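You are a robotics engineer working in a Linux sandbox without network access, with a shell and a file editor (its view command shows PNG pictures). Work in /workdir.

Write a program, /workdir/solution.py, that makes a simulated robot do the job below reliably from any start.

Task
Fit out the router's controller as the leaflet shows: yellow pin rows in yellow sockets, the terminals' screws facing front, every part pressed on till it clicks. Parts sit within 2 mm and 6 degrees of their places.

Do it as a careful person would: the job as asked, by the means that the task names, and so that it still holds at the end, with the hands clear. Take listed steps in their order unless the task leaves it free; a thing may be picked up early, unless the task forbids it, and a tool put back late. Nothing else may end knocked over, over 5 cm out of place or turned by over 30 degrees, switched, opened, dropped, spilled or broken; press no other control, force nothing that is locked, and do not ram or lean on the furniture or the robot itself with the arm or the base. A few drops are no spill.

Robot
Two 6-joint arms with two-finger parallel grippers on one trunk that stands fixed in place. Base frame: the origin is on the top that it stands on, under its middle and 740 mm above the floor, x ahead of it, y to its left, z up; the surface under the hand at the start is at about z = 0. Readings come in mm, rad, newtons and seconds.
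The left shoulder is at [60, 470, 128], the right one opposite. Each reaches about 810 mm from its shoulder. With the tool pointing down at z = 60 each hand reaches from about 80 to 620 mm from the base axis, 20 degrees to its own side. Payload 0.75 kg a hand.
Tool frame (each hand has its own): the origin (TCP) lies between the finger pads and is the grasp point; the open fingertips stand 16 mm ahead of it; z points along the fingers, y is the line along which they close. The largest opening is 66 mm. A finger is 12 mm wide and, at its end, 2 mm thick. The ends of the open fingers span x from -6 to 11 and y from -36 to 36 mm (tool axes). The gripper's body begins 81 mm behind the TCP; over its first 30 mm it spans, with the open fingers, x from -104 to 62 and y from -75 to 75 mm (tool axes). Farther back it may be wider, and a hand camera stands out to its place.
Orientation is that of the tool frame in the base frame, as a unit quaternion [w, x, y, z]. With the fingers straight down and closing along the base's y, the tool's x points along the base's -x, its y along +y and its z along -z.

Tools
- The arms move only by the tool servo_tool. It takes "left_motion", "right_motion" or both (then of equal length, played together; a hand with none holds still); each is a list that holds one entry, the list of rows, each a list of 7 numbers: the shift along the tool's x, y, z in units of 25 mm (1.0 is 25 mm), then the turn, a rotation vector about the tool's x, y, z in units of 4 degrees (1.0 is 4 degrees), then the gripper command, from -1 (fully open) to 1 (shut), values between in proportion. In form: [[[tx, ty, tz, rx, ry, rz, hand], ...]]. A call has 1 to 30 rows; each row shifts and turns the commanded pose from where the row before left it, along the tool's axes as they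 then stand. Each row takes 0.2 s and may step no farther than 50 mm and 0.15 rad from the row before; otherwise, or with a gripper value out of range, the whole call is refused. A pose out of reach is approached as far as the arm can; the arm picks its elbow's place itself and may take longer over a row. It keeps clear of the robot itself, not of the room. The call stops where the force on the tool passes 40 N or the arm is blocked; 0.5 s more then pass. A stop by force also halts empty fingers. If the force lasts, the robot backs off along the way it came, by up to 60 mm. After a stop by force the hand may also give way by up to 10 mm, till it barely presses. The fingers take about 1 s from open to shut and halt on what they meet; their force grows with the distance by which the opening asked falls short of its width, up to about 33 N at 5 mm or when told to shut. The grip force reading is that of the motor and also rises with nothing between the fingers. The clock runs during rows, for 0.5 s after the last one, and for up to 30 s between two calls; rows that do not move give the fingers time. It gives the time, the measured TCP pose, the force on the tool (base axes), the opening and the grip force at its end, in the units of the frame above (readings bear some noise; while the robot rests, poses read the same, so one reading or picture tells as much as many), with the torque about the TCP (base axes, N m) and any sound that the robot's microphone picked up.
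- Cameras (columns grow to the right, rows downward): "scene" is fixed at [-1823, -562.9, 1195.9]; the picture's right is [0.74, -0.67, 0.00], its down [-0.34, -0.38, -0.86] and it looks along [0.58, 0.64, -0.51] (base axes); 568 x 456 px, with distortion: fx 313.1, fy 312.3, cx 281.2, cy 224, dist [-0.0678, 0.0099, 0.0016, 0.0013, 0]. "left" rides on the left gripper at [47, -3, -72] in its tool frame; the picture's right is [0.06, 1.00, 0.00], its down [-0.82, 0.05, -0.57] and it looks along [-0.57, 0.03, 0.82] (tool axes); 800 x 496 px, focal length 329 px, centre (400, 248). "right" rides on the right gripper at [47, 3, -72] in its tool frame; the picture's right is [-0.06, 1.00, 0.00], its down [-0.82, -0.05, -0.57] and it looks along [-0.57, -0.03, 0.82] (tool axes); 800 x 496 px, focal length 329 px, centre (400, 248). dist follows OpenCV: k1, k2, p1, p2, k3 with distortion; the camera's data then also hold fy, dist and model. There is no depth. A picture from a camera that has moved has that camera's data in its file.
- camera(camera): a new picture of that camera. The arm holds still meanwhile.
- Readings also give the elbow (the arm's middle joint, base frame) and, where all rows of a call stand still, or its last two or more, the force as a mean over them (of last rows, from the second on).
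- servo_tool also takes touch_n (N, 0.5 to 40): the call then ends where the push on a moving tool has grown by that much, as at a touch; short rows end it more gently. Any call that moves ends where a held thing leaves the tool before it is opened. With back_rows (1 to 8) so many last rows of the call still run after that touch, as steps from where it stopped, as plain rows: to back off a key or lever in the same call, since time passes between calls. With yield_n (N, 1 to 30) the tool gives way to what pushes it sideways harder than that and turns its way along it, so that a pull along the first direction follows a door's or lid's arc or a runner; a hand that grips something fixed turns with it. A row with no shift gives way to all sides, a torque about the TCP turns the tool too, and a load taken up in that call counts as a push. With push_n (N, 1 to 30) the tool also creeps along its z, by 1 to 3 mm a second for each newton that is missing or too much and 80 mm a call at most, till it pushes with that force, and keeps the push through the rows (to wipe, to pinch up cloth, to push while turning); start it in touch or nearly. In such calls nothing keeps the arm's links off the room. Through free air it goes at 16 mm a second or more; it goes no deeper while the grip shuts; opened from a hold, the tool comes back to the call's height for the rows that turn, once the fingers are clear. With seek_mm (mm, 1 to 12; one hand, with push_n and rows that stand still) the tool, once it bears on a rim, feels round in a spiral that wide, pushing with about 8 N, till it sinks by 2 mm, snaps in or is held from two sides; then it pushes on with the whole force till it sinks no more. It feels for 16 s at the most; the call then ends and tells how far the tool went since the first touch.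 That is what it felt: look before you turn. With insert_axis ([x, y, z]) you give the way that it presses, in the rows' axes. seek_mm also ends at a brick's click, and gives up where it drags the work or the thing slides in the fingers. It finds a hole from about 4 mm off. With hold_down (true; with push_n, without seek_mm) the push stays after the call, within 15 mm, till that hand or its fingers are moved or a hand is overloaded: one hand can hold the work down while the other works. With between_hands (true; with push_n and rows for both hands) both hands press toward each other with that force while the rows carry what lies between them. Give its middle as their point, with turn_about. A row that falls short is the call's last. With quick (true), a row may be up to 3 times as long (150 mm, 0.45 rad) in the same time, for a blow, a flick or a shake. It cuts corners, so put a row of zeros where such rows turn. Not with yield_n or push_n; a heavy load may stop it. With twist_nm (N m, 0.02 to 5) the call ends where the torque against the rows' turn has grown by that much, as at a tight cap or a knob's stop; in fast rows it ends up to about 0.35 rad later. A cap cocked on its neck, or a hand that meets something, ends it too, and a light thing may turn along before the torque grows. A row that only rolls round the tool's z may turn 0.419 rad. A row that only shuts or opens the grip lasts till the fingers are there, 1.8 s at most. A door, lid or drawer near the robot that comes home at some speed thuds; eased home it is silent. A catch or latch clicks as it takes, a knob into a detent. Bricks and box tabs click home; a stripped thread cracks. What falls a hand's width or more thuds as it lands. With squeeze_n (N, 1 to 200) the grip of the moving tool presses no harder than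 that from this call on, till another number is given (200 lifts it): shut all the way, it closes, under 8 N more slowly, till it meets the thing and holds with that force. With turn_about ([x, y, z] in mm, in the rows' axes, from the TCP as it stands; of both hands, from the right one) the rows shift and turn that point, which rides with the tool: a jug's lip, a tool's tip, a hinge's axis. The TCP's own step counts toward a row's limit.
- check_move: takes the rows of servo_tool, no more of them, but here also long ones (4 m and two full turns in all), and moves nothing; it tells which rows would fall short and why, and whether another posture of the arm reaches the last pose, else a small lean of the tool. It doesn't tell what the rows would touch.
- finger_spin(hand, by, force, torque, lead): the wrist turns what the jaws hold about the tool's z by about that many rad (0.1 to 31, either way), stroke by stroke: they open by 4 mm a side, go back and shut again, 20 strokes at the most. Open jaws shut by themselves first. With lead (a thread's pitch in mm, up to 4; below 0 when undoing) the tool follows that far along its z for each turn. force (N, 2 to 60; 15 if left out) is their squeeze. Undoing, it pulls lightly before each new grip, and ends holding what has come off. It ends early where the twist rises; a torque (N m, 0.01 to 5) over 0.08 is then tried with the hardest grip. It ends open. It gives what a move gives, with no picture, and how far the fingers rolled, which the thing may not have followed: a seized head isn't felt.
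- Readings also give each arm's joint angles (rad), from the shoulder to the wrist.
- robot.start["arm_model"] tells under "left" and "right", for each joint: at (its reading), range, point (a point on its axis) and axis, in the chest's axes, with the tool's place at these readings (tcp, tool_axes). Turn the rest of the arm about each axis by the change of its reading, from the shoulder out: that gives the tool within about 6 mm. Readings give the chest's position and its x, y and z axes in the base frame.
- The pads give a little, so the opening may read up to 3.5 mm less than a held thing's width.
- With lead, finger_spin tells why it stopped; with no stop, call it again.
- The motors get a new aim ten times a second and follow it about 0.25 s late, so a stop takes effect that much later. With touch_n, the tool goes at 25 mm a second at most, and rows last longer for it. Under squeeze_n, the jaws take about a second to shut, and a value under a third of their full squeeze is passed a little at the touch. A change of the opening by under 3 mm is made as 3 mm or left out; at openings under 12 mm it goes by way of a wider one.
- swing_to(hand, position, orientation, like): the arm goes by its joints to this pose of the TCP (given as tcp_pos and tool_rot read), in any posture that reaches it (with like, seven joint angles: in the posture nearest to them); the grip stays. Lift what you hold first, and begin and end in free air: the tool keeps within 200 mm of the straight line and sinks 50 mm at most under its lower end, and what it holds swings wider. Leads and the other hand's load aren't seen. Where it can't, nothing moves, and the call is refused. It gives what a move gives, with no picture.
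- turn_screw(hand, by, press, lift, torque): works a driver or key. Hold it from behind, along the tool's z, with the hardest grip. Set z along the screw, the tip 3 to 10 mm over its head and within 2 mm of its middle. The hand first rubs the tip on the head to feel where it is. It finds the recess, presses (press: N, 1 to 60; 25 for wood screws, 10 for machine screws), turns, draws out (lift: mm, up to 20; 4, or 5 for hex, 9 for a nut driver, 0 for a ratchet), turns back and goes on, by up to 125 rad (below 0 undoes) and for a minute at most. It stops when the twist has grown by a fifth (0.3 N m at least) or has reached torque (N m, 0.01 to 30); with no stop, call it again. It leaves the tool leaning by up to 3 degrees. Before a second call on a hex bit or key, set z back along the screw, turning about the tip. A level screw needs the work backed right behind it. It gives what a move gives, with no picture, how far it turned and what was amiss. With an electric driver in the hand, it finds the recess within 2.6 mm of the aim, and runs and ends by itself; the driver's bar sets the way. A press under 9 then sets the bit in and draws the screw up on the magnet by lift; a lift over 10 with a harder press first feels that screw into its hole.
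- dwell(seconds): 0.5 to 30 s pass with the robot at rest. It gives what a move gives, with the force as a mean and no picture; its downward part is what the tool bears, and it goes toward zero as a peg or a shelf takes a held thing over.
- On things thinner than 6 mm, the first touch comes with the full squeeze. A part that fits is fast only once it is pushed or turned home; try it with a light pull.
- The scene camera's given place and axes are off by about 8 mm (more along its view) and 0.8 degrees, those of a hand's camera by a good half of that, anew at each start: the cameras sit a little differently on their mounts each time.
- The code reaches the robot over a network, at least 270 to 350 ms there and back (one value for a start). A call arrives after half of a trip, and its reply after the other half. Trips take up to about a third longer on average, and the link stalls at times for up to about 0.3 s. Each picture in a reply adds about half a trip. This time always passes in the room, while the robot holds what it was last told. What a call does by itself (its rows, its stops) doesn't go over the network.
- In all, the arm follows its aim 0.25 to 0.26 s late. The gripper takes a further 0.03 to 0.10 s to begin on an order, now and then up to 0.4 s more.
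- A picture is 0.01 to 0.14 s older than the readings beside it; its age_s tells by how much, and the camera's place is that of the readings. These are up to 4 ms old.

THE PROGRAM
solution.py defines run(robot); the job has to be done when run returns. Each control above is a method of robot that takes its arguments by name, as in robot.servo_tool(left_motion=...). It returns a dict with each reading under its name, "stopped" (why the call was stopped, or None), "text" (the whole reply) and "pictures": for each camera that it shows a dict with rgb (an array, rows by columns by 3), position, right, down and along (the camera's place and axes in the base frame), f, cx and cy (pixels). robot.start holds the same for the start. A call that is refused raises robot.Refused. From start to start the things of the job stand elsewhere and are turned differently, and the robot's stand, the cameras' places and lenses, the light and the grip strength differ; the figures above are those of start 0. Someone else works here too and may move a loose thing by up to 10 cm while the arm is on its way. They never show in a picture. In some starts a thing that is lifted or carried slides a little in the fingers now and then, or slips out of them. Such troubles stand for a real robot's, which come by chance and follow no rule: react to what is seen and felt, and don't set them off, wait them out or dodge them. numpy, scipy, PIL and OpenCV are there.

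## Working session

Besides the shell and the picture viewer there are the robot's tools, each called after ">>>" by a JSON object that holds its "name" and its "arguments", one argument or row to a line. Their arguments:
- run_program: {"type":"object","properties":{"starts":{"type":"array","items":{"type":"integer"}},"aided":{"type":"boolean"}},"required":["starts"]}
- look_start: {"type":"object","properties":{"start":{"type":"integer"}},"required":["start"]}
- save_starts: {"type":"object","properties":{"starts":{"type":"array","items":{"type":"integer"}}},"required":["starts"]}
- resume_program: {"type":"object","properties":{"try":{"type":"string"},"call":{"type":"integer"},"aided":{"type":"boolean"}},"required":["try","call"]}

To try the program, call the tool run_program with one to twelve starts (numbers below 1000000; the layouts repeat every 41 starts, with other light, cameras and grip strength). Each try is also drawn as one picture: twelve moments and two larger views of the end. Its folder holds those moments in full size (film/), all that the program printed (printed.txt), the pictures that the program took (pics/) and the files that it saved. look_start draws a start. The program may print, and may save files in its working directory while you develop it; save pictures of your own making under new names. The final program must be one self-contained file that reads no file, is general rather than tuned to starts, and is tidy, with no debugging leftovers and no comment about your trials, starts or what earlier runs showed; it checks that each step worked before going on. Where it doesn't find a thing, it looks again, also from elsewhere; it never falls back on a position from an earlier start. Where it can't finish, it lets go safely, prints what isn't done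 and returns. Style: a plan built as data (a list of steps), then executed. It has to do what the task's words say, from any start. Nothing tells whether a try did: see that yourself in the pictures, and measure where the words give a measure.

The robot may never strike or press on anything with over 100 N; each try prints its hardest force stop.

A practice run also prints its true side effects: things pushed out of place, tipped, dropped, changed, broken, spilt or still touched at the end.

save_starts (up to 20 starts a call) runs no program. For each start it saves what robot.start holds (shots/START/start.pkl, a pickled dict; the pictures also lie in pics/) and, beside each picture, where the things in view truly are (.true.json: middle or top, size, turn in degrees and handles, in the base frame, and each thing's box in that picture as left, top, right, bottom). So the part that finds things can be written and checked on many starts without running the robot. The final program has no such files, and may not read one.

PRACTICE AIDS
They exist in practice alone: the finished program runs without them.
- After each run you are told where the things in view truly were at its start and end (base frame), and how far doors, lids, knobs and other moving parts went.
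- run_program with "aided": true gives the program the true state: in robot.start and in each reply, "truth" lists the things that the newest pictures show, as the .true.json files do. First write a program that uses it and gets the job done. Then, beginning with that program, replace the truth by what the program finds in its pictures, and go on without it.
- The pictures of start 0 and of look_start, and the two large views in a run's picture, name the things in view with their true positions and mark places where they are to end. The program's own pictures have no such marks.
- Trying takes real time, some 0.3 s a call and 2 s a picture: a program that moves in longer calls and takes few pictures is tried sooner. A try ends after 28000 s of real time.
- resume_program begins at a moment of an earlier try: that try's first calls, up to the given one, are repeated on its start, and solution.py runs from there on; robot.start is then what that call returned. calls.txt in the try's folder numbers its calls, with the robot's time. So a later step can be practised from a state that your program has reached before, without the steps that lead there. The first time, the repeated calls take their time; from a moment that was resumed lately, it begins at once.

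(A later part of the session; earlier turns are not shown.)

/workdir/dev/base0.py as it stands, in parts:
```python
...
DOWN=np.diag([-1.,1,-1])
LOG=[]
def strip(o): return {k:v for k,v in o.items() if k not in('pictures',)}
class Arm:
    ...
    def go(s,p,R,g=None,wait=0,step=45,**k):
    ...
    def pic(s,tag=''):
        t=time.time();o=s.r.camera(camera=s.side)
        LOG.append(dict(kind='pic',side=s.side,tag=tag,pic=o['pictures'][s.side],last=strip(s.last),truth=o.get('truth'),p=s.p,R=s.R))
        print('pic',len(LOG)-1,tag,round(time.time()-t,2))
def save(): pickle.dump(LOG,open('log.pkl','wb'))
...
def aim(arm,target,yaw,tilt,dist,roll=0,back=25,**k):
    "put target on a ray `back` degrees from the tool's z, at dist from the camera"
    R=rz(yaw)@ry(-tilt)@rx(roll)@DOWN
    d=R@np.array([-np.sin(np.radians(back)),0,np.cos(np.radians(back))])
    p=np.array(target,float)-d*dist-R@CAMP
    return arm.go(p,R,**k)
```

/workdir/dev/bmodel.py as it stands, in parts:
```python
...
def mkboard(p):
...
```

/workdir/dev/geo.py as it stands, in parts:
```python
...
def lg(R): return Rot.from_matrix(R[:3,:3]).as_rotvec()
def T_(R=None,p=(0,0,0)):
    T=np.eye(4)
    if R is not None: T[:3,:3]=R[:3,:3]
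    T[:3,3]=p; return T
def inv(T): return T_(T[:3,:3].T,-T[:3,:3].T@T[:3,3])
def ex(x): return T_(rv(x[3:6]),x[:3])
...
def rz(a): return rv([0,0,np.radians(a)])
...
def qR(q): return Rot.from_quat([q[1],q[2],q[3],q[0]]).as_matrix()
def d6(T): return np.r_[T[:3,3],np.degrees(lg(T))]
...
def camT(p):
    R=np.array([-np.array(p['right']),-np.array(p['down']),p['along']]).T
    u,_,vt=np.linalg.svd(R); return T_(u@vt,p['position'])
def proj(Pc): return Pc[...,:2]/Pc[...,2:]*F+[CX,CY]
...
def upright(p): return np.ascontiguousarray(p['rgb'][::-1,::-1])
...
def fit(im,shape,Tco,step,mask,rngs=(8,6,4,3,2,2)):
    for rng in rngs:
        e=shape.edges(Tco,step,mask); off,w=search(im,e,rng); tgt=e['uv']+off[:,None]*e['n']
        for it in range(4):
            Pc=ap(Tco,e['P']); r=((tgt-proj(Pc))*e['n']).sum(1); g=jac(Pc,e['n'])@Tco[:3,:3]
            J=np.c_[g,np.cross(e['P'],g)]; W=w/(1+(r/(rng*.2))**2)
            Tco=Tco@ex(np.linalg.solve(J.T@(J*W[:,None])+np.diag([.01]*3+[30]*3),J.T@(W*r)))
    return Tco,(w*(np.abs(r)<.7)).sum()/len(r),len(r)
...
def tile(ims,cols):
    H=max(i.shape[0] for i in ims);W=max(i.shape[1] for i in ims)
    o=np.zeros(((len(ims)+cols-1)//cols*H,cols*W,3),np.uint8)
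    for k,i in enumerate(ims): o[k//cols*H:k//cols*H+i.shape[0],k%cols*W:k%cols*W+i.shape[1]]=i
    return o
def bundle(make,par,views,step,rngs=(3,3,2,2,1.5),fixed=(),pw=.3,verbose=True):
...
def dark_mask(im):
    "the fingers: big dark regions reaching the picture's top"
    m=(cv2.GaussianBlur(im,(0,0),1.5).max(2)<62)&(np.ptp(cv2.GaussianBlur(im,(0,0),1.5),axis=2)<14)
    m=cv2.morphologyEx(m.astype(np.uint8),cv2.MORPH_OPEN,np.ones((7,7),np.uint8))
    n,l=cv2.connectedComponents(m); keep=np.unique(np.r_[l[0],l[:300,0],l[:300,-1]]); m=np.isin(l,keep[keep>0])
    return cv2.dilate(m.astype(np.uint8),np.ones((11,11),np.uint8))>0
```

View /tmp/v/a.png

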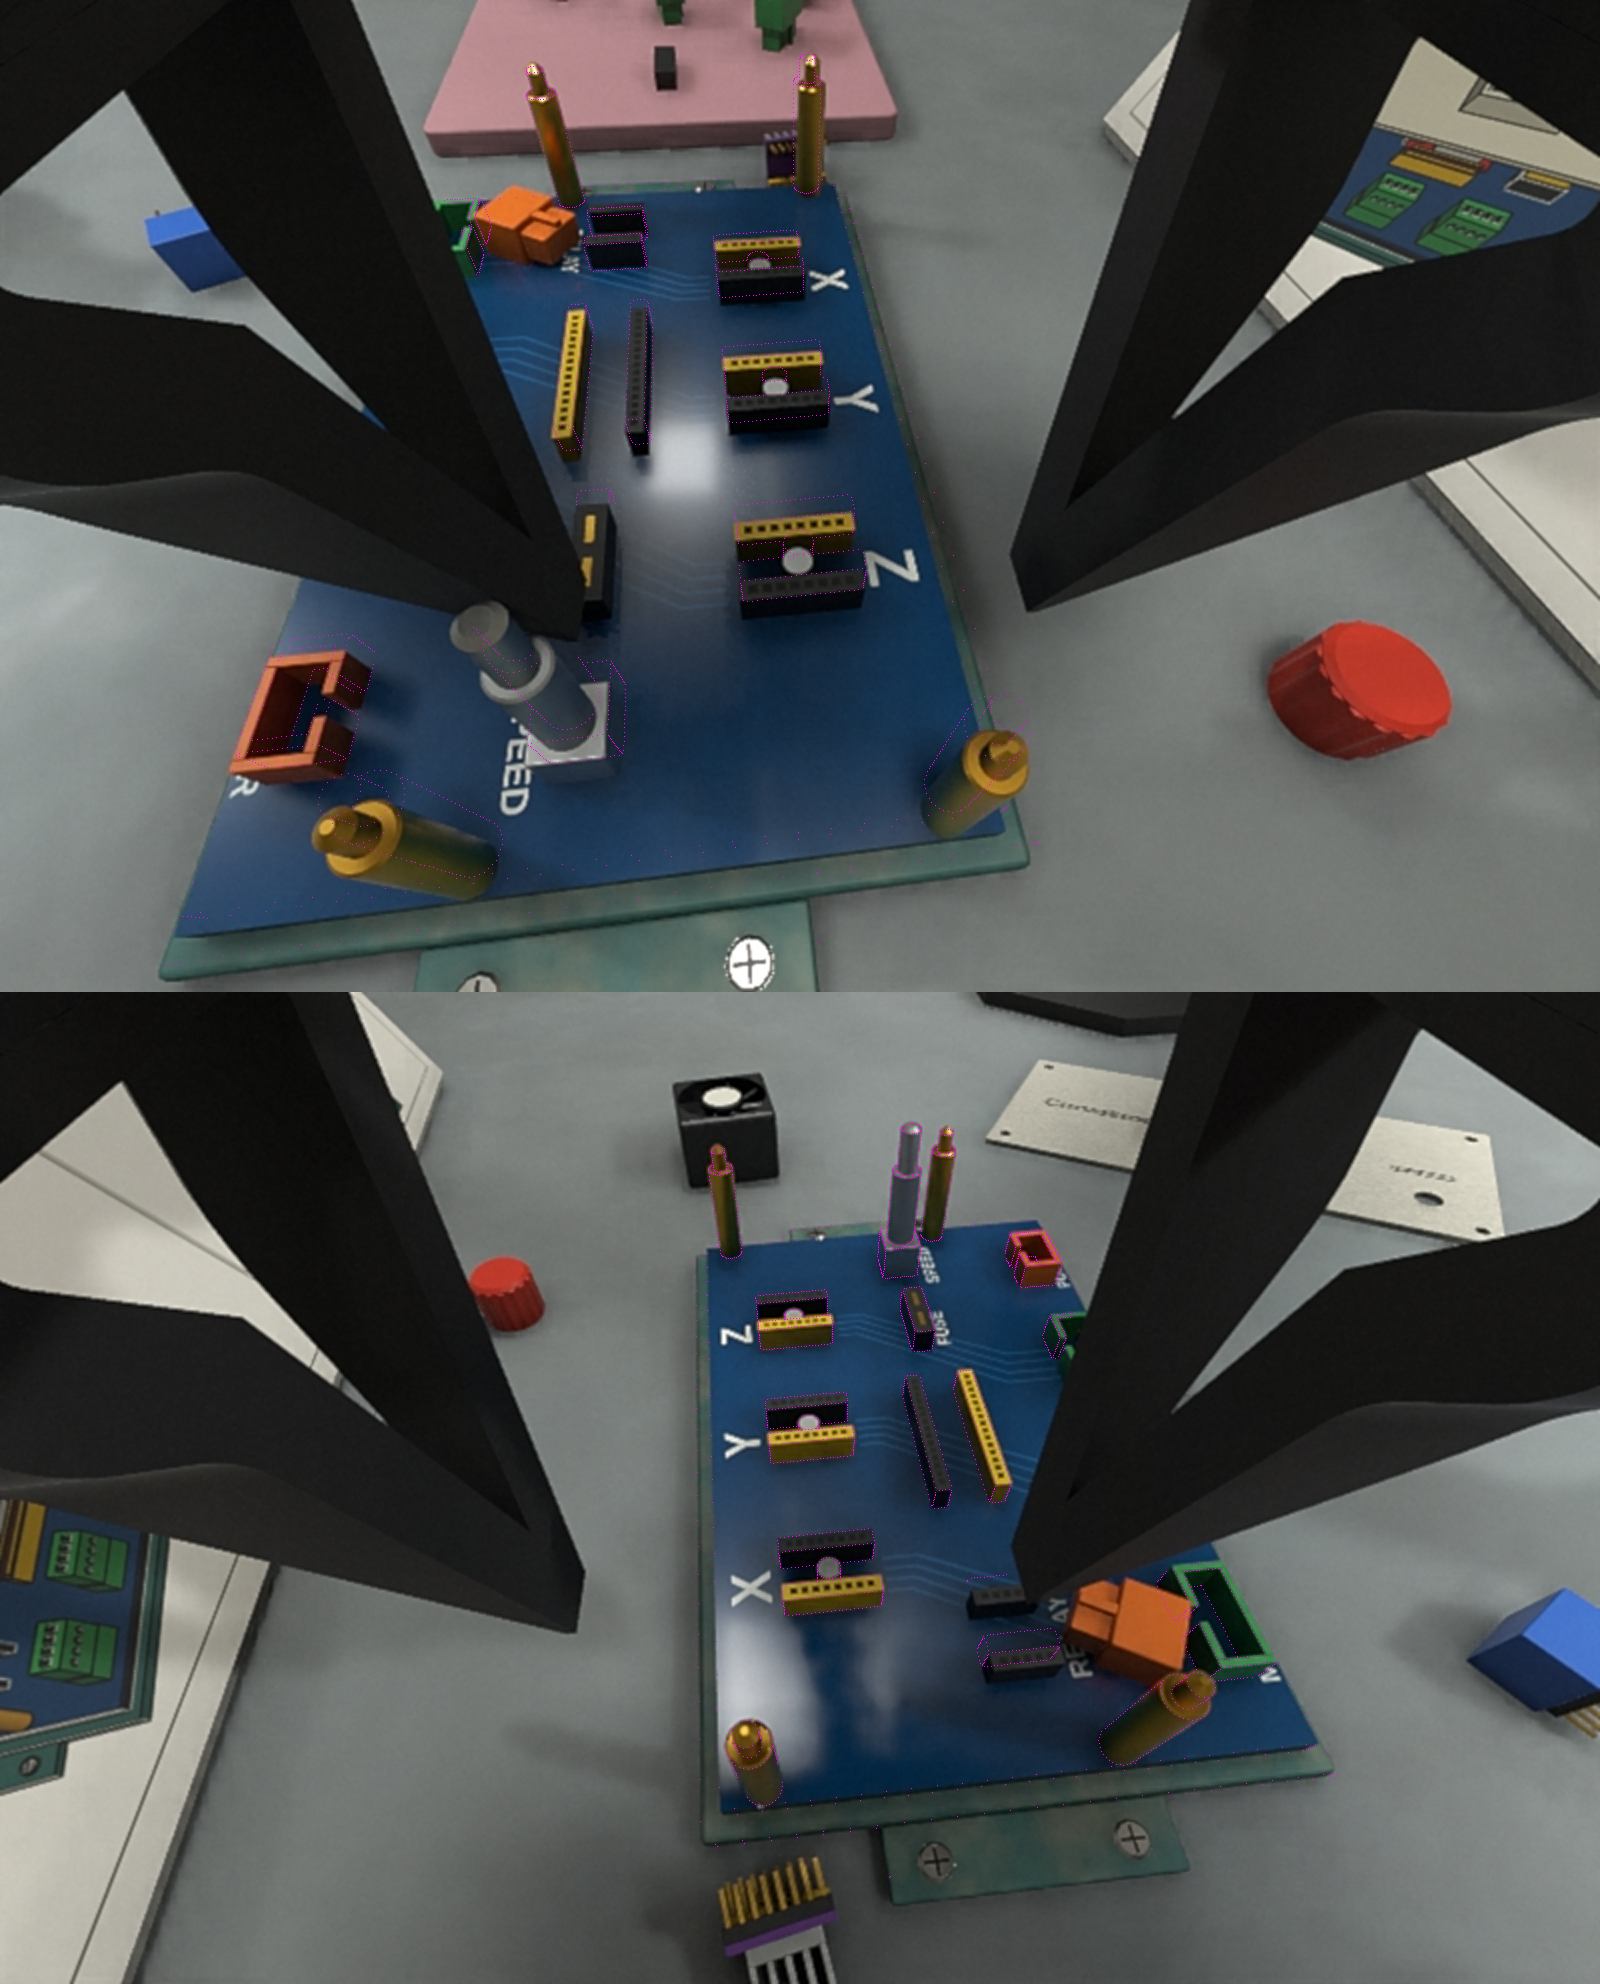

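```bash
cd /workdir/dev; cat > t4.py <<'EOF'
from bmodel import *
import json,time,glob
L=pickle.load(open('../runs/005_start1/log.pkl','rb'))
pics=[(i,e['pic']) for i,e in enumerate(L) if e['kind']=='pic' and e['tag']=='board']
for n in (29,32,34,36,39,41,43,46,48,51,54,56):
    p=json.load(open(f'../runs/004_start1/pics/{n:03d}_right.json')); p['rgb']=cv2.imread(f'../runs/004_start1/pics/{n:03d}_right.png')[:,:,::-1]; pics.append((1000+n,p))
par,_=pickle.load(open('board1.pkl','rb'))
s=46/45
for k in par: par[k]= 10+(par[k]-10)*s if 'z' in k else par[k]*s
par.update(ry=66,rg=6.5,zb=4,ez=3)
sh=mkboard(par); TB=T_(rz(-.4),[263,-102,0])
views=[];keep=[];rs=np.random.default_rng(0)
for i,p in pics:
    im=upright(p).astype(np.float32); m=dark_mask(im); T0=inv(camT(p))@TB; best=(None,0)
    for k in range(25):
        T,q,n=fit(im,sh,T0@T_(None,rs.normal(0,6,3)*(k>0)),3,m,(14,10,8,6,4,3,2))
        if q>best[1]: best=(T,q)
        if q>.72: break
    print(i,k,round(best[1],2),end='; ')
    if best[1]>.65: views.append([im,best[0],m]); keep.append(i)
par=bundle(mkboard,par,views,1.5,(6,5,4,3,3,2,2,1.5,1.5),fixed=('zp','dX','dZ'))
pickle.dump((par,[(i,v[1]) for i,v in zip(keep,views)]),open('board2.pkl','wb'))
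EOF
time python3 t4.py
```

```text
3 0 0.88; 5 0 0.9; 7 17 0.87; 9 0 0.87; 11 0 0.91; 13 10 0.87; 15 15 0.9; 17 0 0.88; 19 2 0.91; 21 0 0.9; 23 0 0.88; 25 0 0.87; 27 0 0.92; 29 0 0.87; 31 0 0.86; 33 3 0.79; 35 0 0.89; 37 0 0.88; 41 24 0.5; 43 24 0.36; 45 24 0.38; 47 7 0.86; 49 24 0.56; 51 24 0.38; 53 3 0.87; 55 10 0.87; 57 16 0.89; 59 9 0.86; 61 10 0.84; 63 19 0.88; 65 11 0.88; 67 24 0.41; 69 3 0.9; 71 24 0.46; 73 2 0.8; 75 24 0.36; 1029 0 0.95; 1032 4 0.79; 1034 6 0.76; 1036 1 0.81; 1039 7 0.84; 1041 5 0.76; 1043 1 0.81; 1046 0 0.88; 1048 2 0.84; 1051 4 0.9; 1054 0 0.86; 1056 0 0.86; rng 6 n 42566 mad 0.188
rng 5 n 42515 mad 0.173
rng 4 n 42385 mad 0.168
rng 3 n 42187 mad 0.163
rng 3 n 42113 mad 0.163
rng 2 n 41876 mad 0.159
rng 2 n 41824 mad 0.158
rng 1.5 n 41595 mad 0.155
rng 1.5 n 41586 mad 0.155
L=123.81, W=189.78, zb=4.40, bL=133.44, bW=199.31, zs=18.13, sw=4.07, dl=22.96, dx=34.00, dY=-0.01, dg=6.35, mx=-4.99, my=8.00, mg=7.62, ml=40.80, fx=-4.97, fy=-41.05, fw=6.25, fl=21.08, fz=18.07, rx=-4.98, ry=65.99, rg=7.62, rl=15.30, tx=-50.00, t1=68.01, t2=24.01, t3=-20.00, t4=-65.99, tl=24.35, pl=18.37, tw=12.18, tz=18.63, wall=1.82, key=2.06, py=91.05, pxf=-20.95, pxb=53.03, pr=3.88, pz=41.16, qr=2.13, qz=47.11, sx=-4.99, sy=-74.01, sb=11.79, sbz=21.55, sr=4.45, sz=44.89, s2r=2.96, s2z=57.56, cr=2.84, cz=15.90, ex=-0.26, el=59.22, ey=113.95, ez=2.44
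real	0m52.228s
user	0m56.790s
sys	0m0.276s
```

```bash
cd /workdir/dev; cat > kin.py <<'EOF'
from geo import *
UP=np.array([60,0,300.]);FORE=300.;HAND=199.8
SG={'left':np.array([-1,1,1,-1,1,-1.]),'right':np.ones(6)}
SH={'left':np.array([60,470,128.]),'right':np.array([60,-470,128.])}
def Z(a): c,s=np.cos(a),np.sin(a); return np.array([[c,-s,0],[s,c,0],[0,0,1]])
def Y(a): c,s=np.cos(a),np.sin(a); return np.array([[c,0,s],[0,1,0],[-s,0,c]])
def q6(o,side): return np.array(o[side+'_joint angles'])[[0,1,3,4,5,6]]*SG[side]
def fk(q,side,full=False):
    R1=Z(q[0]);R2=R1@Y(q[1]);R3=R2@Y(q[2]);R4=R3@Z(q[3]);R5=R4@Y(q[4]);R6=R5@Z(q[5])
    s=SH[side];e=s+R2@UP;w=e+R3[:,2]*FORE;p=w+R6[:,2]*HAND
    T=T_(R6,p)
    if full: return T,np.array([s,s,e,w,w,w]),np.array([R1[:,2],R1[:,1],R1[:,1],R3[:,2],R4[:,1],R6[:,2]])
    return T
def J(q,side):
    T,P,A=fk(q,side,True); return np.r_[np.cross(A,T[:3,3]-P).T,A.T]
def ikn(T,q,side):
    q=q.copy()
    for i in range(8):
        C=fk(q,side); q+=np.linalg.solve(J(q,side),np.r_[T[:3,3]-C[:3,3],lg(T[:3,:3]@C[:3,:3].T)])
    return q
def tcp(o,side): return T_(qR(o[side+'_tool_rot']),o[side+'_tcp_pos'])
def grav(q,side):
    "gravity torque pattern on each joint (N m), rough masses"
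    T,P,A=fk(q,side,True); s,e,w=P[0],P[2],P[3]
    ms=[(0.8,s+(e-s)*.68,1),(.4,e+(w-e)*.35,2),(.4,e+(w-e)*.8,3),(.12,w+T[:3,2]*45,4),(.55,w+T[:3,2]*75-T[:3,0]*18,5)]
    return np.array([sum(A[j]@np.cross(c-P[j],[0,0,-9.81*m]) for m,c,k in ms if k>=j) for j in range(6)])/1000
EOF
cat > t5.py <<'EOF'
from kin import *
from scipy.optimize import least_squares
L=pickle.load(open('../runs/005_start1/log.pkl','rb'))
for side in ('right','left'):
    E=[d6(inv(fk(q6(e['o'],side),side))@tcp(e['o'],side)) for e in L if e['kind']=='move' and e['side']==side]
    print(side,'fk',np.mean(E,0),np.std(E,0))
    M=[d6(inv(tcp(e['last'],side))@camT(e['pic'])) for e in L if e['kind']=='pic' and e['side']==side]
    print('mount',np.mean(M,0),np.std(M,0))
    M=[inv(tcp(e['last'],side))@camT(e['pic']) for e in L if e['kind']=='pic' and e['side']==side]
    np.set_printoptions(precision=4);print(np.mean(M,0));np.set_printoptions(precision=2)
par,V=pickle.load(open('board2.pkl','rb'))
for side in ('right','left'):
    M=np.mean([inv(tcp(e['last'],side))@camT(e['pic']) for e in L if e['kind']=='pic' and e['side']==side],0);u,_,vt=np.linalg.svd(M[:3,:3]);M[:3,:3]=u@vt
    D=[]
    for i,T in V:
        if i<1000 and L[i]['side']==side:
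            e=L[i];q=ikn(camT(e['pic'])@inv(M),q6(e['last'],side),side)
            qp=q6([x for x in L[:i-1] if 'o' in x][-1]['o'],side)
            D.append((i,q,inv(T),np.sign(q-qp)))
    def model(x,q,d,mode):
        qq=q+x[:6]*.01
        if mode>0: qq=qq+grav(q,side)*x[15:21]*.01
        if mode>1: qq=qq+np.tanh(grav(q,side)/.05)*x[21:27]*.01+d*x[27:33]*.01
        return inv(T_(rz(x[14]),[x[12],x[13],0]))@fk(qq,side)@M@ex(np.r_[x[6:9],x[9:12]*.01])
    def res(x,mode):
        return np.concatenate([d6(inv(model(x,q,d,mode))@T)*[1,1,1,3,3,3] for i,q,T,d in D]+[np.r_[x[:12],x[15:]]*.05])
    for mode in (0,1,2):
        x0=np.zeros(33);x0[12:14]=263,-102
        x=least_squares(res,x0,args=(mode,)).x
        r=res(x,mode)[:6*len(D)].reshape(-1,6)/[1,1,1,3,3,3]
        print(side,mode,'rms',r.std(0));print(' off',x[:6],'mount',x[6:12],'board',x[12:15],'flex',x[15:21],'gsign',x[21:27],'dir',x[27:33])
    print(r)
EOF
time python3 t5.py
```

```text
right fk [ 0.12 -0.25 -0.21  0.01 -0.04  0.05] [0.38 0.35 0.28 0.07 0.08 0.06]
mount [ 47.3    2.68 -71.93  28.09 -26.45 -83.63] [0.41 0.25 0.17 0.05 0.06 0.05]
[[  0.0598   0.8166  -0.5741  47.2988]
 [ -0.9982   0.0489  -0.0345   2.6774]
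 [ -0.0001   0.5751   0.8181 -71.9256]
 [  0.       0.       0.       1.    ]]
left fk [ 0.04  0.19 -0.3   0.   -0.04 -0.06] [0.35 0.41 0.39 0.05 0.07 0.09]
mount [ 47.11  -1.99 -70.9   26.99 -28.56 -90.09] [0.39 1.44 0.44 0.21 0.07 0.17]
[[ -0.0579   0.8157  -0.5756  47.1062]
 [ -0.9983  -0.0476   0.0331  -1.986 ]
 [ -0.0004   0.5765   0.8171 -70.9022]
 [  0.       0.       0.       1.    ]]
right 0 rms [0.57 0.51 0.73 0.11 0.16 0.15]
 off [-0.   -0.39 -0.38 -2.01 -0.57  0.36] mount [-0.23 -0.07 -1.53  0.36  0.12  0.22] board [ 270.81 -102.95   -0.58] flex [0. 0. 0. 0. 0. 0.] gsign [0. 0. 0. 0. 0. 0.] dir [0. 0. 0. 0. 0. 0.]
right 1 rms [0.53 0.51 0.66 0.14 0.15 0.12]
 off [-0.   -0.46 -1.15 -1.97 -0.47  0.38] mount [-0.27  0.04 -1.23  0.42  0.09  0.24] board [ 270.63 -103.11   -0.59] flex [ 0.   -0.    0.25  1.73  0.23 -7.5 ] gsign [0. 0. 0. 0. 0. 0.] dir [0. 0. 0. 0. 0. 0.]
right 2 rms [0.53 0.49 0.64 0.14 0.14 0.11]
 off [-0.01  0.01 -0.75 -1.97 -0.55  0.33] mount [-0.21 -0.21 -1.75  0.39  0.11  0.2 ] board [ 270.93 -102.75   -0.56] flex [-0.   -0.04  0.32  1.45 -0.17  0.44] gsign [-0.    0.01 -0.76 -0.1   0.11 -0.52] dir [-0.07  0.05  0.02 -0.12  0.12 -0.05]
[[ 0.06 -0.32 -0.26  0.11 -0.08  0.02]
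 [ 0.04  0.02  1.1  -0.22  0.05 -0.09]
 [-0.84 -1.   -0.81  0.16 -0.21  0.12]
 [-0.13  0.51  0.23 -0.08 -0.07  0.09]
 [ 0.33 -0.39 -0.36  0.05 -0.08  0.12]
 [ 0.47  0.49 -0.08  0.1  -0.12  0.01]
 [ 0.7  -0.76 -0.71  0.29  0.08 -0.15]
 [-0.37  0.88  0.29  0.04 -0.23  0.17]
 [-0.6   0.24 -0.4   0.03 -0.07  0.15]
 [-0.22  0.12 -0.17 -0.12  0.01 -0.09]
 [-0.02  0.12 -0.35  0.02 -0.09 -0.07]
 [ 0.52  0.39  0.56 -0.15  0.28 -0.22]
 [-0.41 -0.41 -0.38 -0.09  0.02 -0.1 ]
 [-0.67  0.39 -0.7   0.11  0.18 -0.08]
 [-0.49 -0.48  0.18 -0.03  0.19  0.07]
 [ 1.26  0.02  1.4  -0.23  0.23  0.04]
 [ 0.51 -0.41 -0.58  0.15 -0.14  0.07]
 [-0.16  0.6   1.03 -0.14  0.05 -0.06]]
left 0 rms [1.24 0.46 0.53 0.07 0.11 0.05]
 off [-0.    0.29 -0.16 -2.67 -1.63  1.77] mount [-1.44  2.81  4.66  0.48  0.45  1.02] board [ 266.82 -102.65   -0.5 ] flex [0. 0. 0. 0. 0. 0.] gsign [0. 0. 0. 0. 0. 0.] dir [0. 0. 0. 0. 0. 0.]
left 1 rms [1.24 0.47 0.49 0.08 0.11 0.05]
 off [ 0.    0.31  1.71 -2.57 -1.62  1.71] mount [-1.34  2.83  4.58  0.44  0.45  1.  ] board [ 266.83 -102.47   -0.47] flex [-0.   -0.01 -0.55  0.35 -0.55 -1.26] gsign [0. 0. 0. 0. 0. 0.] dir [0. 0. 0. 0. 0. 0.]
left 2 rms [1.15 0.46 0.49 0.08 0.1  0.07]
 off [ 0.    0.16  1.13 -2.81 -1.51  1.59] mount [-1.1   2.81  4.92  0.57  0.5   0.96] board [ 266.89 -102.37   -0.43] flex [-0.   -0.02 -0.71  1.49 -2.62  0.36] gsign [ 0.    0.16  1.13 -0.49  0.48 -0.08] dir [-0.06  0.01 -0.05  0.    0.02  0.05]
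[[ 3.18 -0.57 -1.05  0.16  0.15  0.18]
 [-0.86 -0.19  0.31  0.02 -0.01 -0.09]
 [-1.39 -0.57  0.9  -0.1  -0.17  0.04]
 [-0.1   0.02 -0.04  0.    0.08 -0.05]
 [ 0.03  0.21 -0.22 -0.02  0.02 -0.09]
 [-0.07 -0.33  0.04  0.08  0.07 -0.01]
 [-0.14  1.08 -0.28 -0.09  0.07  0.  ]
 [-0.5   0.    0.33 -0.01 -0.12  0.02]
 [-0.03  0.24 -0.26 -0.1  -0.1  -0.01]
 [-0.12  0.11  0.28  0.05  0.02 -0.  ]]
real	0m10.729s
user	0m10.704s
sys	0m0.122s
```

```bash
cd /workdir/dev; cat > t6.py <<'EOF'
from kin import *
L=pickle.load(open('../runs/005_start1/log.pkl','rb'))
side='right';qp=None
A=[];B=[]
for i,e in enumerate(L[:18]):
    if e['kind']=='move' and e['side']==side:
        o=e['o'];q=ikn(tcp(o,side),q6(o,side),side);qc=ikn(T_(e['R'],e['p']),q,side)
        tau=J(q,side).T@np.r_[np.array(o[side+'_force'])/1000,o[side+'_moment']]
        print(i,'dq',(q-qp if qp is not None else q*0),'err mrad',(qc-q)*1000,'tau',tau,'K',-tau/(qc-q),'g',grav(q,side)); qp=q
EOF
python3 t6.py
cd ..; cat dev/base0.py > solution.py; sed -n '2,$p' dev/kin.py | sed 's/^from geo.*//' > /tmp/k.py; cat >> solution.py <<'EOF'
import cv2
def rv(v): return cv2.Rodrigues(np.asarray(v,float))[0]
def lg(R): return Rot.from_matrix(R[:3,:3]).as_rotvec()
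def T_(R=None,p=(0,0,0)):
    T=np.eye(4)
    if R is not None: T[:3,:3]=R[:3,:3]
    T[:3,3]=p; return T
EOF
cat /tmp/k.py >> solution.py; cat >> solution.py <<'EOF'
def run(robot):
    LOG.append(dict(kind='start',o=strip(robot.start)))
    L=Arm(robot,'left');R=Arm(robot,'right')
    rng=np.random.default_rng(0)
    try:
      R.go([300,-300,250],DOWN)
      o=L.go([300,200,200],DOWN)
      # joint steps
      q=ikn(T_(L.R,L.p),q6(o,'left'),'left')
      for s in [.1,0,0,0,.005,.005,.005,.005,.005,-.005,-.005,-.005,-.005,-.005,-.005,-.01,-.01,-.01,-.01,-.02,-.02,-.1,0,0,.03,.03,-.03,.02,-.02,.015,-.015,.01,-.01,0]:
          q=q+s*np.array([1,1,-1,1,1,1]); T=fk(q,'left'); L.go(T[:3,3],T[:3,:3]); LOG[-1]['tag']='step'
      for name,tg,views in (('driver',[278,238,11],[(0,0),(60,0),(120,0),(180,0),(-60,0),(-120,0),(30,20),(-60,-20)]),
             ('fuse',[299,301,2],[(0,0),(60,0),(120,0),(-60,0),(-120,0),(0,-25)]),
             ('module',[324,157,18],[(0,0),(50,0),(100,0),(150,0),(-50,0),(-100,0),(-140,0),(-40,20),(50,20)]),
             ('term',[276,134,21],[(0,0),(60,0),(120,0),(170,0),(-60,0),(-120,0),(0,20),(0,-25)]),
             ('driver2',[318,17,7],[(0,0),(-60,0),(-120,0),(40,0)])):
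        for yaw,tilt in sorted(views):
            yaw=yaw if yaw<=120 else yaw-360
            if not -235<yaw<125: continue
            L.go(L.p+[0,0,10],L.R)
            if abs(yaw-getattr(L,'yaw',0))>150: L.go(L.p,rz((yaw+L.yaw)/2)@DOWN)
            L.yaw=yaw
            aim(L,tg,yaw,tilt,(150 if name=='driver2' else 135)+max(tilt,0)*1.5,back=24,wait=1); L.pic(name)
      L.go([300,200,200],DOWN);L.go([300,400,250],DOWN)
      for name,tg,views in (('fan',[319,-274,14],[(0,0),(60,0),(120,0),(-60,0),(0,-25)]),
             ('knob',[400,-179,9],[(120,0),(170,0)]),
             ('cover',[97,-255,8],[(120,0),(180,0),(60,0),(120,-25),(180,-25)]),
             ('relay',[140,-16,8],[(0,0),(60,0),(120,0),(180,0),(30,-25)]),
             ('power',[238,-32,16],[(0,0),(60,0),(120,0),(180,0)])):
        for yaw,tilt in views:
            if name=='relay' and yaw<100: continue
            R.go(R.p+[0,0,40],R.R)
            if abs(yaw-getattr(R,'yaw',0))>150: R.go(R.p,rz((yaw+R.yaw)/2)@DOWN)
            R.yaw=yaw
            aim(R,tg,yaw,tilt,dict(cover=190,power=155).get(name,140),back=24,wait=1); R.pic(name)
    finally: save()
EOF
```

```text
2 dq [ 0.  0.  0. -0.  0.  0.] err mrad [  1.87 -22.18   5.47   2.43  -0.21   1.38] tau [-0.57 -0.79 -4.17 -0.25 -2.46 -0.01] K [   304.37    -35.78    763.51    102.   -11543.83      8.02] g [ 0.    5.8   3.29  0.08  0.04 -0.  ]
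4 dq [-0.27  0.29 -0.31  0.37  0.36 -0.28] err mrad [-1.14 13.58 -8.98  1.67  5.07  3.07] tau [ 1.22  0.69  3.66 -0.35  2.35  0.02] K [1077.32  -51.1   407.55  211.69 -462.7    -7.81] g [ 0.    7.14  3.17 -0.1  -0.1   0.  ]
6 dq [ 0.43 -0.28  0.44 -0.64 -0.57  0.53] err mrad [  8.44 -18.6    5.22  -2.41  -2.09   7.94] tau [ 0.4  -0.14 -3.54 -0.21 -2.22  0.  ] K [  -46.83    -7.67   678.99   -85.62 -1062.01    -0.37] g [ 0.    5.73  3.19  0.19  0.04 -0.  ]
8 dq [-0.34 -0.07  0.08  0.53 -0.03 -1.06] err mrad [ -2.1    2.3  -13.89   1.72   8.22  -6.07] tau [ 0.68  1.36  2.94 -0.19  1.21 -0.03] K [ 325.23 -591.72  211.87  110.22 -147.21   -5.4 ] g [ 0.    5.4   3.25 -0.07  0.12  0.02]
10 dq [ 0.17  0.51 -0.86 -0.27  0.77 -0.25] err mrad [ 2.99  6.86  0.46  2.04 -0.53 -3.06] tau [-0.21  1.71  4.5  -0.02  3.16 -0.  ] K [   69.79  -249.36 -9872.76    11.21  5947.43    -0.15] g [ 0.    7.91  3.26  0.   -0.06 -0.  ]
12 dq [-0.06 -0.44  0.73 -0.01 -0.62 -0.58] err mrad [ -3.64 -22.23   8.26   4.15  -5.32  -7.65] tau [-0.09 -0.2  -3.8  -0.08 -2.42  0.02] K [ -25.73   -8.78  459.53   20.17 -454.57    2.61] g [ 0.    5.82  3.25 -0.05  0.07  0.  ]
14 dq [ 0.26 -0.06  0.11 -0.39 -0.05 -0.17] err mrad [  1.41 -18.28   3.26   1.65  -1.78  -7.43] tau [ 0.53  0.19 -3.07 -0.24 -2.13  0.05] K [ -372.69    10.21   943.     148.35 -1195.42     7.26] g [ 0.    5.45  3.19  0.09  0.05 -0.02]
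16 dq [-0.48 -0.1   0.11  0.71 -0.09 -0.04] err mrad [ -3.34 -14.58   6.63   3.75  -4.05   1.18] tau [-0.24 -0.18 -3.81  0.39 -2.39 -0.06] K [ -72.38  -12.49  574.38 -104.05 -590.11   48.77] g [ 0.    4.92  3.24 -0.18  0.09  0.02]
```

>>> {"name": "run_program", "arguments": {
  "starts": [1]
}}

```text
start 1: the program ran to its end; ended at 293 s after 203 calls; force stops 0; side effects: none; picture: runs/006_start1/film.png
truly, at the start (base frame, mm): stepper driver middle [318.0, 17.0, 7.0], turned 100.0 degrees; processor module middle [324.0, 157.0, 18.0], turned -39.0 degrees; fuse middle [299.0, 301.0, 2.0], turned 44.0 degrees; motor terminal middle [322.0, 105.0, 21.0], turned -117.0 degrees; cover middle [97.0, -255.0, 8.0], turned 147.0 degrees; fan middle [319.0, -274.0, 14.0], turned -85.0 degrees; speed knob middle [400.0, -179.0, 9.0], turned -1.0 degrees; controller leaflet middle [550.0, -163.0, 133.0], turned -86.0 degrees
truly, at the end (base frame, mm): stepper driver middle [182.0, 218.0, 11.0], turned -4.0 degrees; stepper driver middle [318.0, 17.0, 7.0], turned 100.0 degrees; processor module middle [324.0, 157.0, 18.0], turned -39.0 degrees; relay middle [140.0, -16.0, 8.0], turned 28.0 degrees; motor terminal middle [276.0, 134.0, 21.0], turned -81.0 degrees; motor terminal middle [229.0, 165.0, 21.0], turned -107.0 degrees; motor terminal middle [322.0, 105.0, 21.0], turned -117.0 degrees; power terminal middle [238.0, -32.0, 16.0], turned -121.0 degrees; cover middle [97.0, -255.0, 8.0], turned 147.0 degrees; controller leaflet middle [550.0, -163.0, 133.0], turned -86.0 degrees
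t t 246.6 cmd [ 112.1 -281.2  149.6] err [-0.8 -3.1 -4.7] [-0.47 -0.13  0.1 ] F [0.6, 1.1, -5.6] None 0.54
right t 249.2 cmd [ 127.3 -255.   109.6] err [-0.9  2.1  5.8] [ 1.26 -0.92 -0.11] F [-0.9, 0.8, 5.2] None 1.11
pic 175 cover 1.0
right t 250.8 cmd [ 127.3 -255.   149.6] err [-2.2 -2.  -5.7] [-0.46 -0.34  0.11] F [-0.3, 1.1, -5.4] None 0.53
right t 254.8 cmd [  81.9 -281.2  109.6] err [2.6 1.  1.5] [ 0.07 -0.36  0.16] F [1.8, 8.0, 1.7] None 1.9
pic 178 cover 1.08
right t 256.3 cmd [  81.9 -281.2  149.6] err [ 0.8 -2.6 -7.1] [-0.6  -0.34  0.26] F [1.7, 0.6, -6.0] None 0.5
right t 259.1 cmd [  89.3 -241.6  112.9] err [ 0.6 -1.9  1.1] [ 0.56 -0.57 -0.21] F [1.3, -8.6, -1.6] None 1.3
pic 181 cover 0.78
right t 260.6 cmd [  89.3 -241.6  152.9] err [-0.5 -2.1 -5. ] [-1.03 -0.71 -0.11] F [0.5, 0.0, -6.3] None 0.5
right t 263.2 cmd [  81.5 -255.   112.9] err [0.7 0.1 1.2] [-0.26 -0.77 -0.41] F [-1.5, 8.7, 0.0] None 1.3
pic 184 cover 0.77
right t 264.7 cmd [  81.5 -255.   152.9] err [ 1.  -3.2 -4. ] [-0.58 -1.13 -0.01] F [1.1, 1.7, -5.5] None 0.62
right t 267.5 cmd [145.  -24.6  63.9] err [-3.6 -1.3  4.3] [ 0.13 -0.47  0.41] F [-2.3, -11.6, -2.0] None 1.13
pic 187 relay 0.8
right t 269.0 cmd [145.  -24.6 103.9] err [ -3.9  -1.3 -13.9] [-1.85  0.01  0.41] F [-0.2, -0.4, -5.0] None 0.65
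right t 271.6 cmd [149.9 -16.   63.9] err [-0.5  1.4  7.6] [ 0.69 -0.46 -0.11] F [0.3, 2.7, 4.3] None 1.53
pic 190 relay 0.83
right t 273.1 cmd [149.9 -16.  103.9] err [ -1.2  -3.2 -15.5] [-1.83  0.    0.23] F [-1.1, 0.1, -6.4] None 0.51
right t 276.4 cmd [149.9 -16.  103.9] err [ -0.3  -2.9 -10.8] [-1.7  -0.08  0.4 ] F [-0.4, 0.7, -4.5] None 1.35
right t 279.8 cmd [222.  -32.   85.6] err [-2.   0.2  5.4] [ 0.46 -0.34  0.57] F [-1.4, -2.6, 1.2] None 1.7
pic 194 power 0.89
right t 281.3 cmd [222.  -32.  125.6] err [ -2.6  -0.7 -11.8] [-1.38  0.34  0.57] F [-0.9, -0.8, -5.6] None 0.59
right t 283.9 cmd [230.  -45.9  85.6] err [-1.1  0.2 -6.6] [-0.84  0.31  0.1 ] F [3.9, 12.3, 0.0] None 1.47
pic 197 power 1.18
right t 285.4 cmd [230.  -45.9 125.6] err [ -2.4  -1.9 -14. ] [-1.31  0.43  0.16] F [-0.8, -0.6, -4.6] None 0.49
right t 288.1 cmd [246.  -45.9  85.6] err [-1.2  1.2  9.5] [ 0.58 -0.6   0.16] F [-0.2, 2.9, 4.3] None 1.11
pic 200 power 0.98
right t 289.5 cmd [246.  -45.9 125.6] err [ -2.6  -0.8 -10.9] [-1.42  0.29  0.25] F [-0.5, -2.5, -4.8] None 0.63
right t 292.1 cmd [254.  -32.   85.6] err [-1.9 -0.3  4.9] [ 0.11 -0.23  0.11] F [-4.2, -8.9, 0.5] None 1.08
pic 203 power 0.93
```

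```bash
cd /workdir/dev; cat > t6.py <<'EOF'
from kin import *
L=pickle.load(open('../runs/006_start1/log.pkl','rb'))
side='left';qp=None
np.set_printoptions(precision=1)
for i,e in enumerate(L):
    if e['kind']=='move' and any('reach' in k for k in e['o']): print('SHORT',i,e['side'],[v for k,v in e['o'].items() if 'reach' in k])
for i,e in enumerate(L):
    if e['kind']=='move' and e.get('tag')=='step':
        o=e['o'];q=ikn(tcp(o,side),q6(o,side),side);qc=ikn(T_(e['R'],e['p']),q,side)
        if qp is None: qp=qc
        tau=J(q,side).T@np.r_[np.array(o[side+'_force'])/1000,o[side+'_moment']]
        print(i,o['time'],'cmd',((qc-qp)*1000)[0].round(),'q',(q-qp)*1000,'err',(qc-q)*1000,'tau',tau)
print([(i,e['tag']) for i,e in enumerate(L) if e['kind']=='pic'])
EOF
python3 t6.py
```

```text
3 4.2 cmd 0.0 q [ -3.6 -23.2  24.5  -3.3 -14.2  -6.4] err [  3.6  23.2 -24.5   3.3  14.2   6.4] tau [ 0.3  0.8  3.4 -0.1  1.7 -0. ]
4 5.3 cmd 0.0 q [ -1.6 -19.6  19.3  -1.6  -8.5  -4.2] err [  1.6  19.6 -19.3   1.6   8.5   4.2] tau [-0.1  0.9  3.7 -0.3  1.9 -0. ]
5 6.3 cmd 0.0 q [ -1.5 -19.   17.8  -1.6  -7.7  -4. ] err [  1.5  19.  -17.8   1.6   7.7   4. ] tau [-0.1  0.5  3.  -0.3  1.6 -0.1]
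6 7.3 cmd 0.0 q [ -0.4 -19.4  17.9  -2.9  -8.8  -2.8] err [  0.4  19.4 -17.9   2.9   8.8   2.8] tau [-0.2  0.9  2.9 -0.4  1.3 -0. ]
7 8.3 cmd 5.0 q [  3.6 -11.2  10.5  -0.9  -3.    1.3] err [  1.4  16.2 -15.5   5.9   8.    3.7] tau [-0.2  0.8  3.5 -0.4  1.7 -0. ]
8 9.3 cmd 10.0 q [ 5.6 -1.8  0.6  8.5  8.2  5.5] err [  4.4  11.8 -10.6   1.5   1.8   4.5] tau [-0.   0.5  3.2 -0.3  1.7 -0. ]
9 10.4 cmd 15.0 q [11.8  1.8 -2.7 12.1  9.9 11.7] err [  3.2  13.2 -12.3   2.9   5.1   3.3] tau [ 0.   1.2  3.7 -0.3  1.8 -0. ]
10 11.4 cmd 20.0 q [ 14.2  10.8 -12.9  21.4  18.9  14.3] err [ 5.8  9.2 -7.1 -1.4  1.1  5.7] tau [-0.   0.6  3.4 -0.4  1.8 -0.1]
11 12.4 cmd 25.0 q [ 23.5  11.5 -14.1  22.5  18.3  23.6] err [  1.5  13.5 -10.9   2.5   6.7   1.4] tau [ 0.2  0.8  3.3 -0.2  1.7 -0. ]
12 13.4 cmd 20.0 q [ 22.7  11.9 -15.   22.4  18.9  22.9] err [-2.7  8.1 -5.  -2.4  1.1 -2.9] tau [ 0.2  0.6  2.  -0.1  0.9  0. ]
13 14.4 cmd 15.0 q [ 17.   12.3 -15.8  20.1  18.5  17.2] err [-2.   2.7  0.8 -5.1 -3.5 -2.2] tau [-0.1 -0.6 -1.2  0.1 -0.2  0. ]
14 15.5 cmd 10.0 q [ 13.6  11.4 -14.4  11.1  16.1  13.9] err [-3.6 -1.4  4.4 -1.1 -6.1 -3.9] tau [-0.1 -0.3 -1.1  0.1 -0.4  0. ]
15 16.5 cmd 5.0 q [  4.4  12.1 -13.6  12.8   9.7   6.2] err [ 0.6 -7.1  8.6 -7.8 -4.7 -1.2] tau [-0.1 -1.2 -2.9  0.2 -1.2  0. ]
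16 17.5 cmd 0.0 q [ 2.  11.9 -2.2  4.  -0.8  3.1] err [ -2.  -11.9   2.2  -4.    0.8  -3.1] tau [ 0.  -0.2 -2.9  0.2 -1.7  0. ]
17 18.5 cmd -5.0 q [-1.4 12.3  0.2 -1.9 -0.2 -0.2] err [ -3.6 -17.3   4.8  -3.1  -4.8  -4.8] tau [ 0.2 -0.1 -3.2  0.3 -2.  -0. ]
18 19.6 cmd -15.0 q [-11.3   7.4   5.3 -10.3  -6.4 -10. ] err [ -3.7 -22.4   9.7  -4.7  -8.6  -5. ] tau [-0.4 -0.3 -3.6  0.1 -2.1 -0. ]
19 20.6 cmd -25.0 q [-24.8  -2.6  17.8 -16.1 -23.2 -22. ] err [ -0.2 -22.4   7.2  -8.9  -1.8  -3. ] tau [ 0.1  0.1 -3.3  0.3 -2.2  0. ]
20 21.7 cmd -35.0 q [-32.9 -12.4  24.7 -29.7 -29.5 -29.3] err [ -2.1 -22.6  10.3  -5.3  -5.5  -5.7] tau [ 0.2 -0.2 -3.4  0.3 -2.1  0. ]
21 22.7 cmd -45.0 q [-41.7 -21.3  31.6 -38.9 -35.4 -37.7] err [ -3.3 -23.7  13.4  -6.1  -9.6  -7.3] tau [-0.3 -0.4 -3.5  0.1 -2.   0.1]
22 23.7 cmd -65.0 q [-61.6 -41.7  51.7 -58.6 -58.1 -66.7] err [ -3.4 -23.3  13.3  -6.4  -6.9   1.7] tau [ 0.  -0.3 -3.3  0.2 -2.   0. ]
23 24.7 cmd -85.0 q [-78.3 -64.7  76.9 -78.4 -83.  -82.3] err [ -6.7 -20.3   8.1  -6.6  -2.   -2.7] tau [ 0.1 -0.5 -3.6  0.1 -2.   0. ]
24 25.9 cmd -185.0 q [-180.3 -167.4  177.5 -172.3 -178.9 -184.4] err [ -4.7 -17.6   7.5 -12.7  -6.1  -0.6] tau [ 0.4 -0.3 -3.2  0.1 -1.8  0. ]
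25 27.0 cmd -185.0 q [-181.8 -169.   179.8 -173.5 -181.3 -185.6] err [ -3.2 -16.    5.2 -11.5  -3.7   0.6] tau [ 0.4 -0.7 -3.5  0.1 -1.8  0. ]
26 28.0 cmd -185.0 q [-182.  -169.2  180.3 -173.4 -181.6 -185.9] err [ -3.  -15.8   4.7 -11.6  -3.4   0.9] tau [ 0.2 -0.2 -2.9  0.1 -1.7  0. ]
27 29.0 cmd -155.0 q [-158.2 -167.9  164.8 -154.7 -156.1 -157.8] err [ 3.2 12.9 -9.8 -0.3  1.1  2.8] tau [-0.3  1.   3.6 -0.1  1.7 -0. ]
28 30.0 cmd -125.0 q [-132.3 -141.8  138.5 -121.  -131.3 -136. ] err [  7.3  16.8 -13.5  -4.    6.3  11. ] tau [-0.3  0.9  3.5 -0.2  1.7 -0. ]
29 31.0 cmd -155.0 q [-155.5 -142.5  145.8 -143.5 -148.2 -158.4] err [  0.5 -12.5   9.2 -11.5  -6.8   3.4] tau [ 0.2 -0.2 -3.   0.1 -1.8  0. ]
30 32.0 cmd -135.0 q [-141.2 -142.9  145.1 -133.6 -136.8 -145.5] err [  6.2   7.9 -10.1  -1.4   1.8  10.5] tau [-0.4  1.8  3.3 -0.2  1.  -0. ]
31 33.1 cmd -155.0 q [-156.2 -142.1  143.6 -143.5 -146.5 -159.2] err [  1.2 -12.9  11.4 -11.5  -8.5   4.2] tau [ 0.4 -0.4 -3.2  0.2 -1.8  0. ]
32 34.1 cmd -140.0 q [-144.8 -142.   144.5 -137.3 -142.  -148.5] err [ 4.8  2.  -4.5 -2.7  2.   8.5] tau [ 0.1  1.2  2.2  0.   0.6 -0. ]
33 35.1 cmd -155.0 q [-154.4 -143.7  145.5 -146.7 -144.1 -155. ] err [ -0.6 -11.3   9.5  -8.3 -10.9  -0. ] tau [ 0.2  0.2 -1.7  0.1 -1.2  0. ]
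34 36.1 cmd -145.0 q [-149.8 -143.4  144.9 -139.6 -144.3 -153.3] err [ 4.8 -1.6  0.1 -5.4 -0.7  8.3] tau [-0.3  0.7  1.1 -0.2  0.2 -0. ]
35 37.1 cmd -155.0 q [-154.5 -142.6  148.3 -144.9 -152.1 -155. ] err [ -0.5 -12.4   6.7 -10.1  -2.9   0. ] tau [ 0.3 -0.6 -3.3  0.2 -1.7  0. ]
36 38.2 cmd -155.0 q [-155.  -143.8  150.8 -144.9 -153.3 -155.5] err [  0.  -11.2   4.2 -10.1  -1.7   0.5] tau [ 0.5 -0.4 -3.1  0.3 -1.7  0. ]
[(39, 'driver'), (42, 'driver'), (45, 'driver'), (48, 'driver'), (51, 'driver'), (54, 'driver'), (57, 'driver'), (61, 'driver'), (64, 'fuse'), (67, 'fuse'), (70, 'fuse'), (73, 'fuse'), (76, 'fuse'), (79, 'fuse'), (83, 'module'), (86, 'module'), (89, 'module'), (92, 'module'), (95, 'module'), (98, 'module'), (101, 'module'), (104, 'module'), (108, 'module'), (111, 'term'), (114, 'term'), (117, 'term'), (120, 'term'), (123, 'term'), (126, 'term'), (129, 'term'), (133, 'term'), (136, 'driver2'), (139, 'driver2'), (142, 'driver2'), (145, 'driver2'), (150, 'fan'), (153, 'fan'), (156, 'fan'), (160, 'fan'), (163, 'fan'), (166, 'knob'), (169, 'knob'), (172, 'cover'), (175, 'cover'), (178, 'cover'), (181, 'cover'), (184, 'cover'), (187, 'relay'), (190, 'relay'), (194, 'power'), (197, 'power'), (200, 'power'), (203, 'power')]
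```

```bash
cd /workdir/dev; cat > t7.py <<'EOF'
from kin import *
import sys
L=pickle.load(open('../runs/006_start1/log.pkl','rb'))
TG=dict(driver=[278,238,11],fuse=[299,301,2],module=[324,157,18],term=[276,134,21],driver2=[318,17,7],fan=[319,-274,14],knob=[400,-179,9],cover=[97,-255,8],relay=[140,-16,8],power=[238,-32,16])
def crops(tags,r,sc):
    ims=[]
    for i,e in enumerate(L):
        if e['kind']=='pic' and e['tag'] in tags:
            u,v=proj(ap(inv(camT(e['pic'])),np.array(TG[e['tag']],float)))
            u-=8 if e['side']=='left' else -8
            im=cv2.copyMakeBorder(upright(e['pic'])[:,:,::-1],300,300,300,300,cv2.BORDER_CONSTANT)
            x0,y0=int(u)-r,int(v)-r
            c=cv2.resize(im[y0+300:y0+300+2*r,x0+300:x0+300+2*r],None,fx=sc,fy=sc,interpolation=cv2.INTER_CUBIC); cv2.putText(c,f'{i} {x0},{y0}',(4,14),0,.5,(0,255,255),1); ims.append(c)
    return ims
cv2.imwrite('/tmp/v/a.png',tile(crops(('driver','driver2'),50,4),4))
cv2.imwrite('/tmp/v/b.png',tile(crops(('module',),75,3.5),3))
cv2.imwrite('/tmp/v/c.png',tile(crops(('term','fuse','relay','power'),52,3),5))
cv2.imwrite('/tmp/v/d.png',tile(crops(('fan','knob'),80,2.5)+crops(('cover',),200,1),4))
EOF
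python3 t7.py
```

```text
(no output)
```

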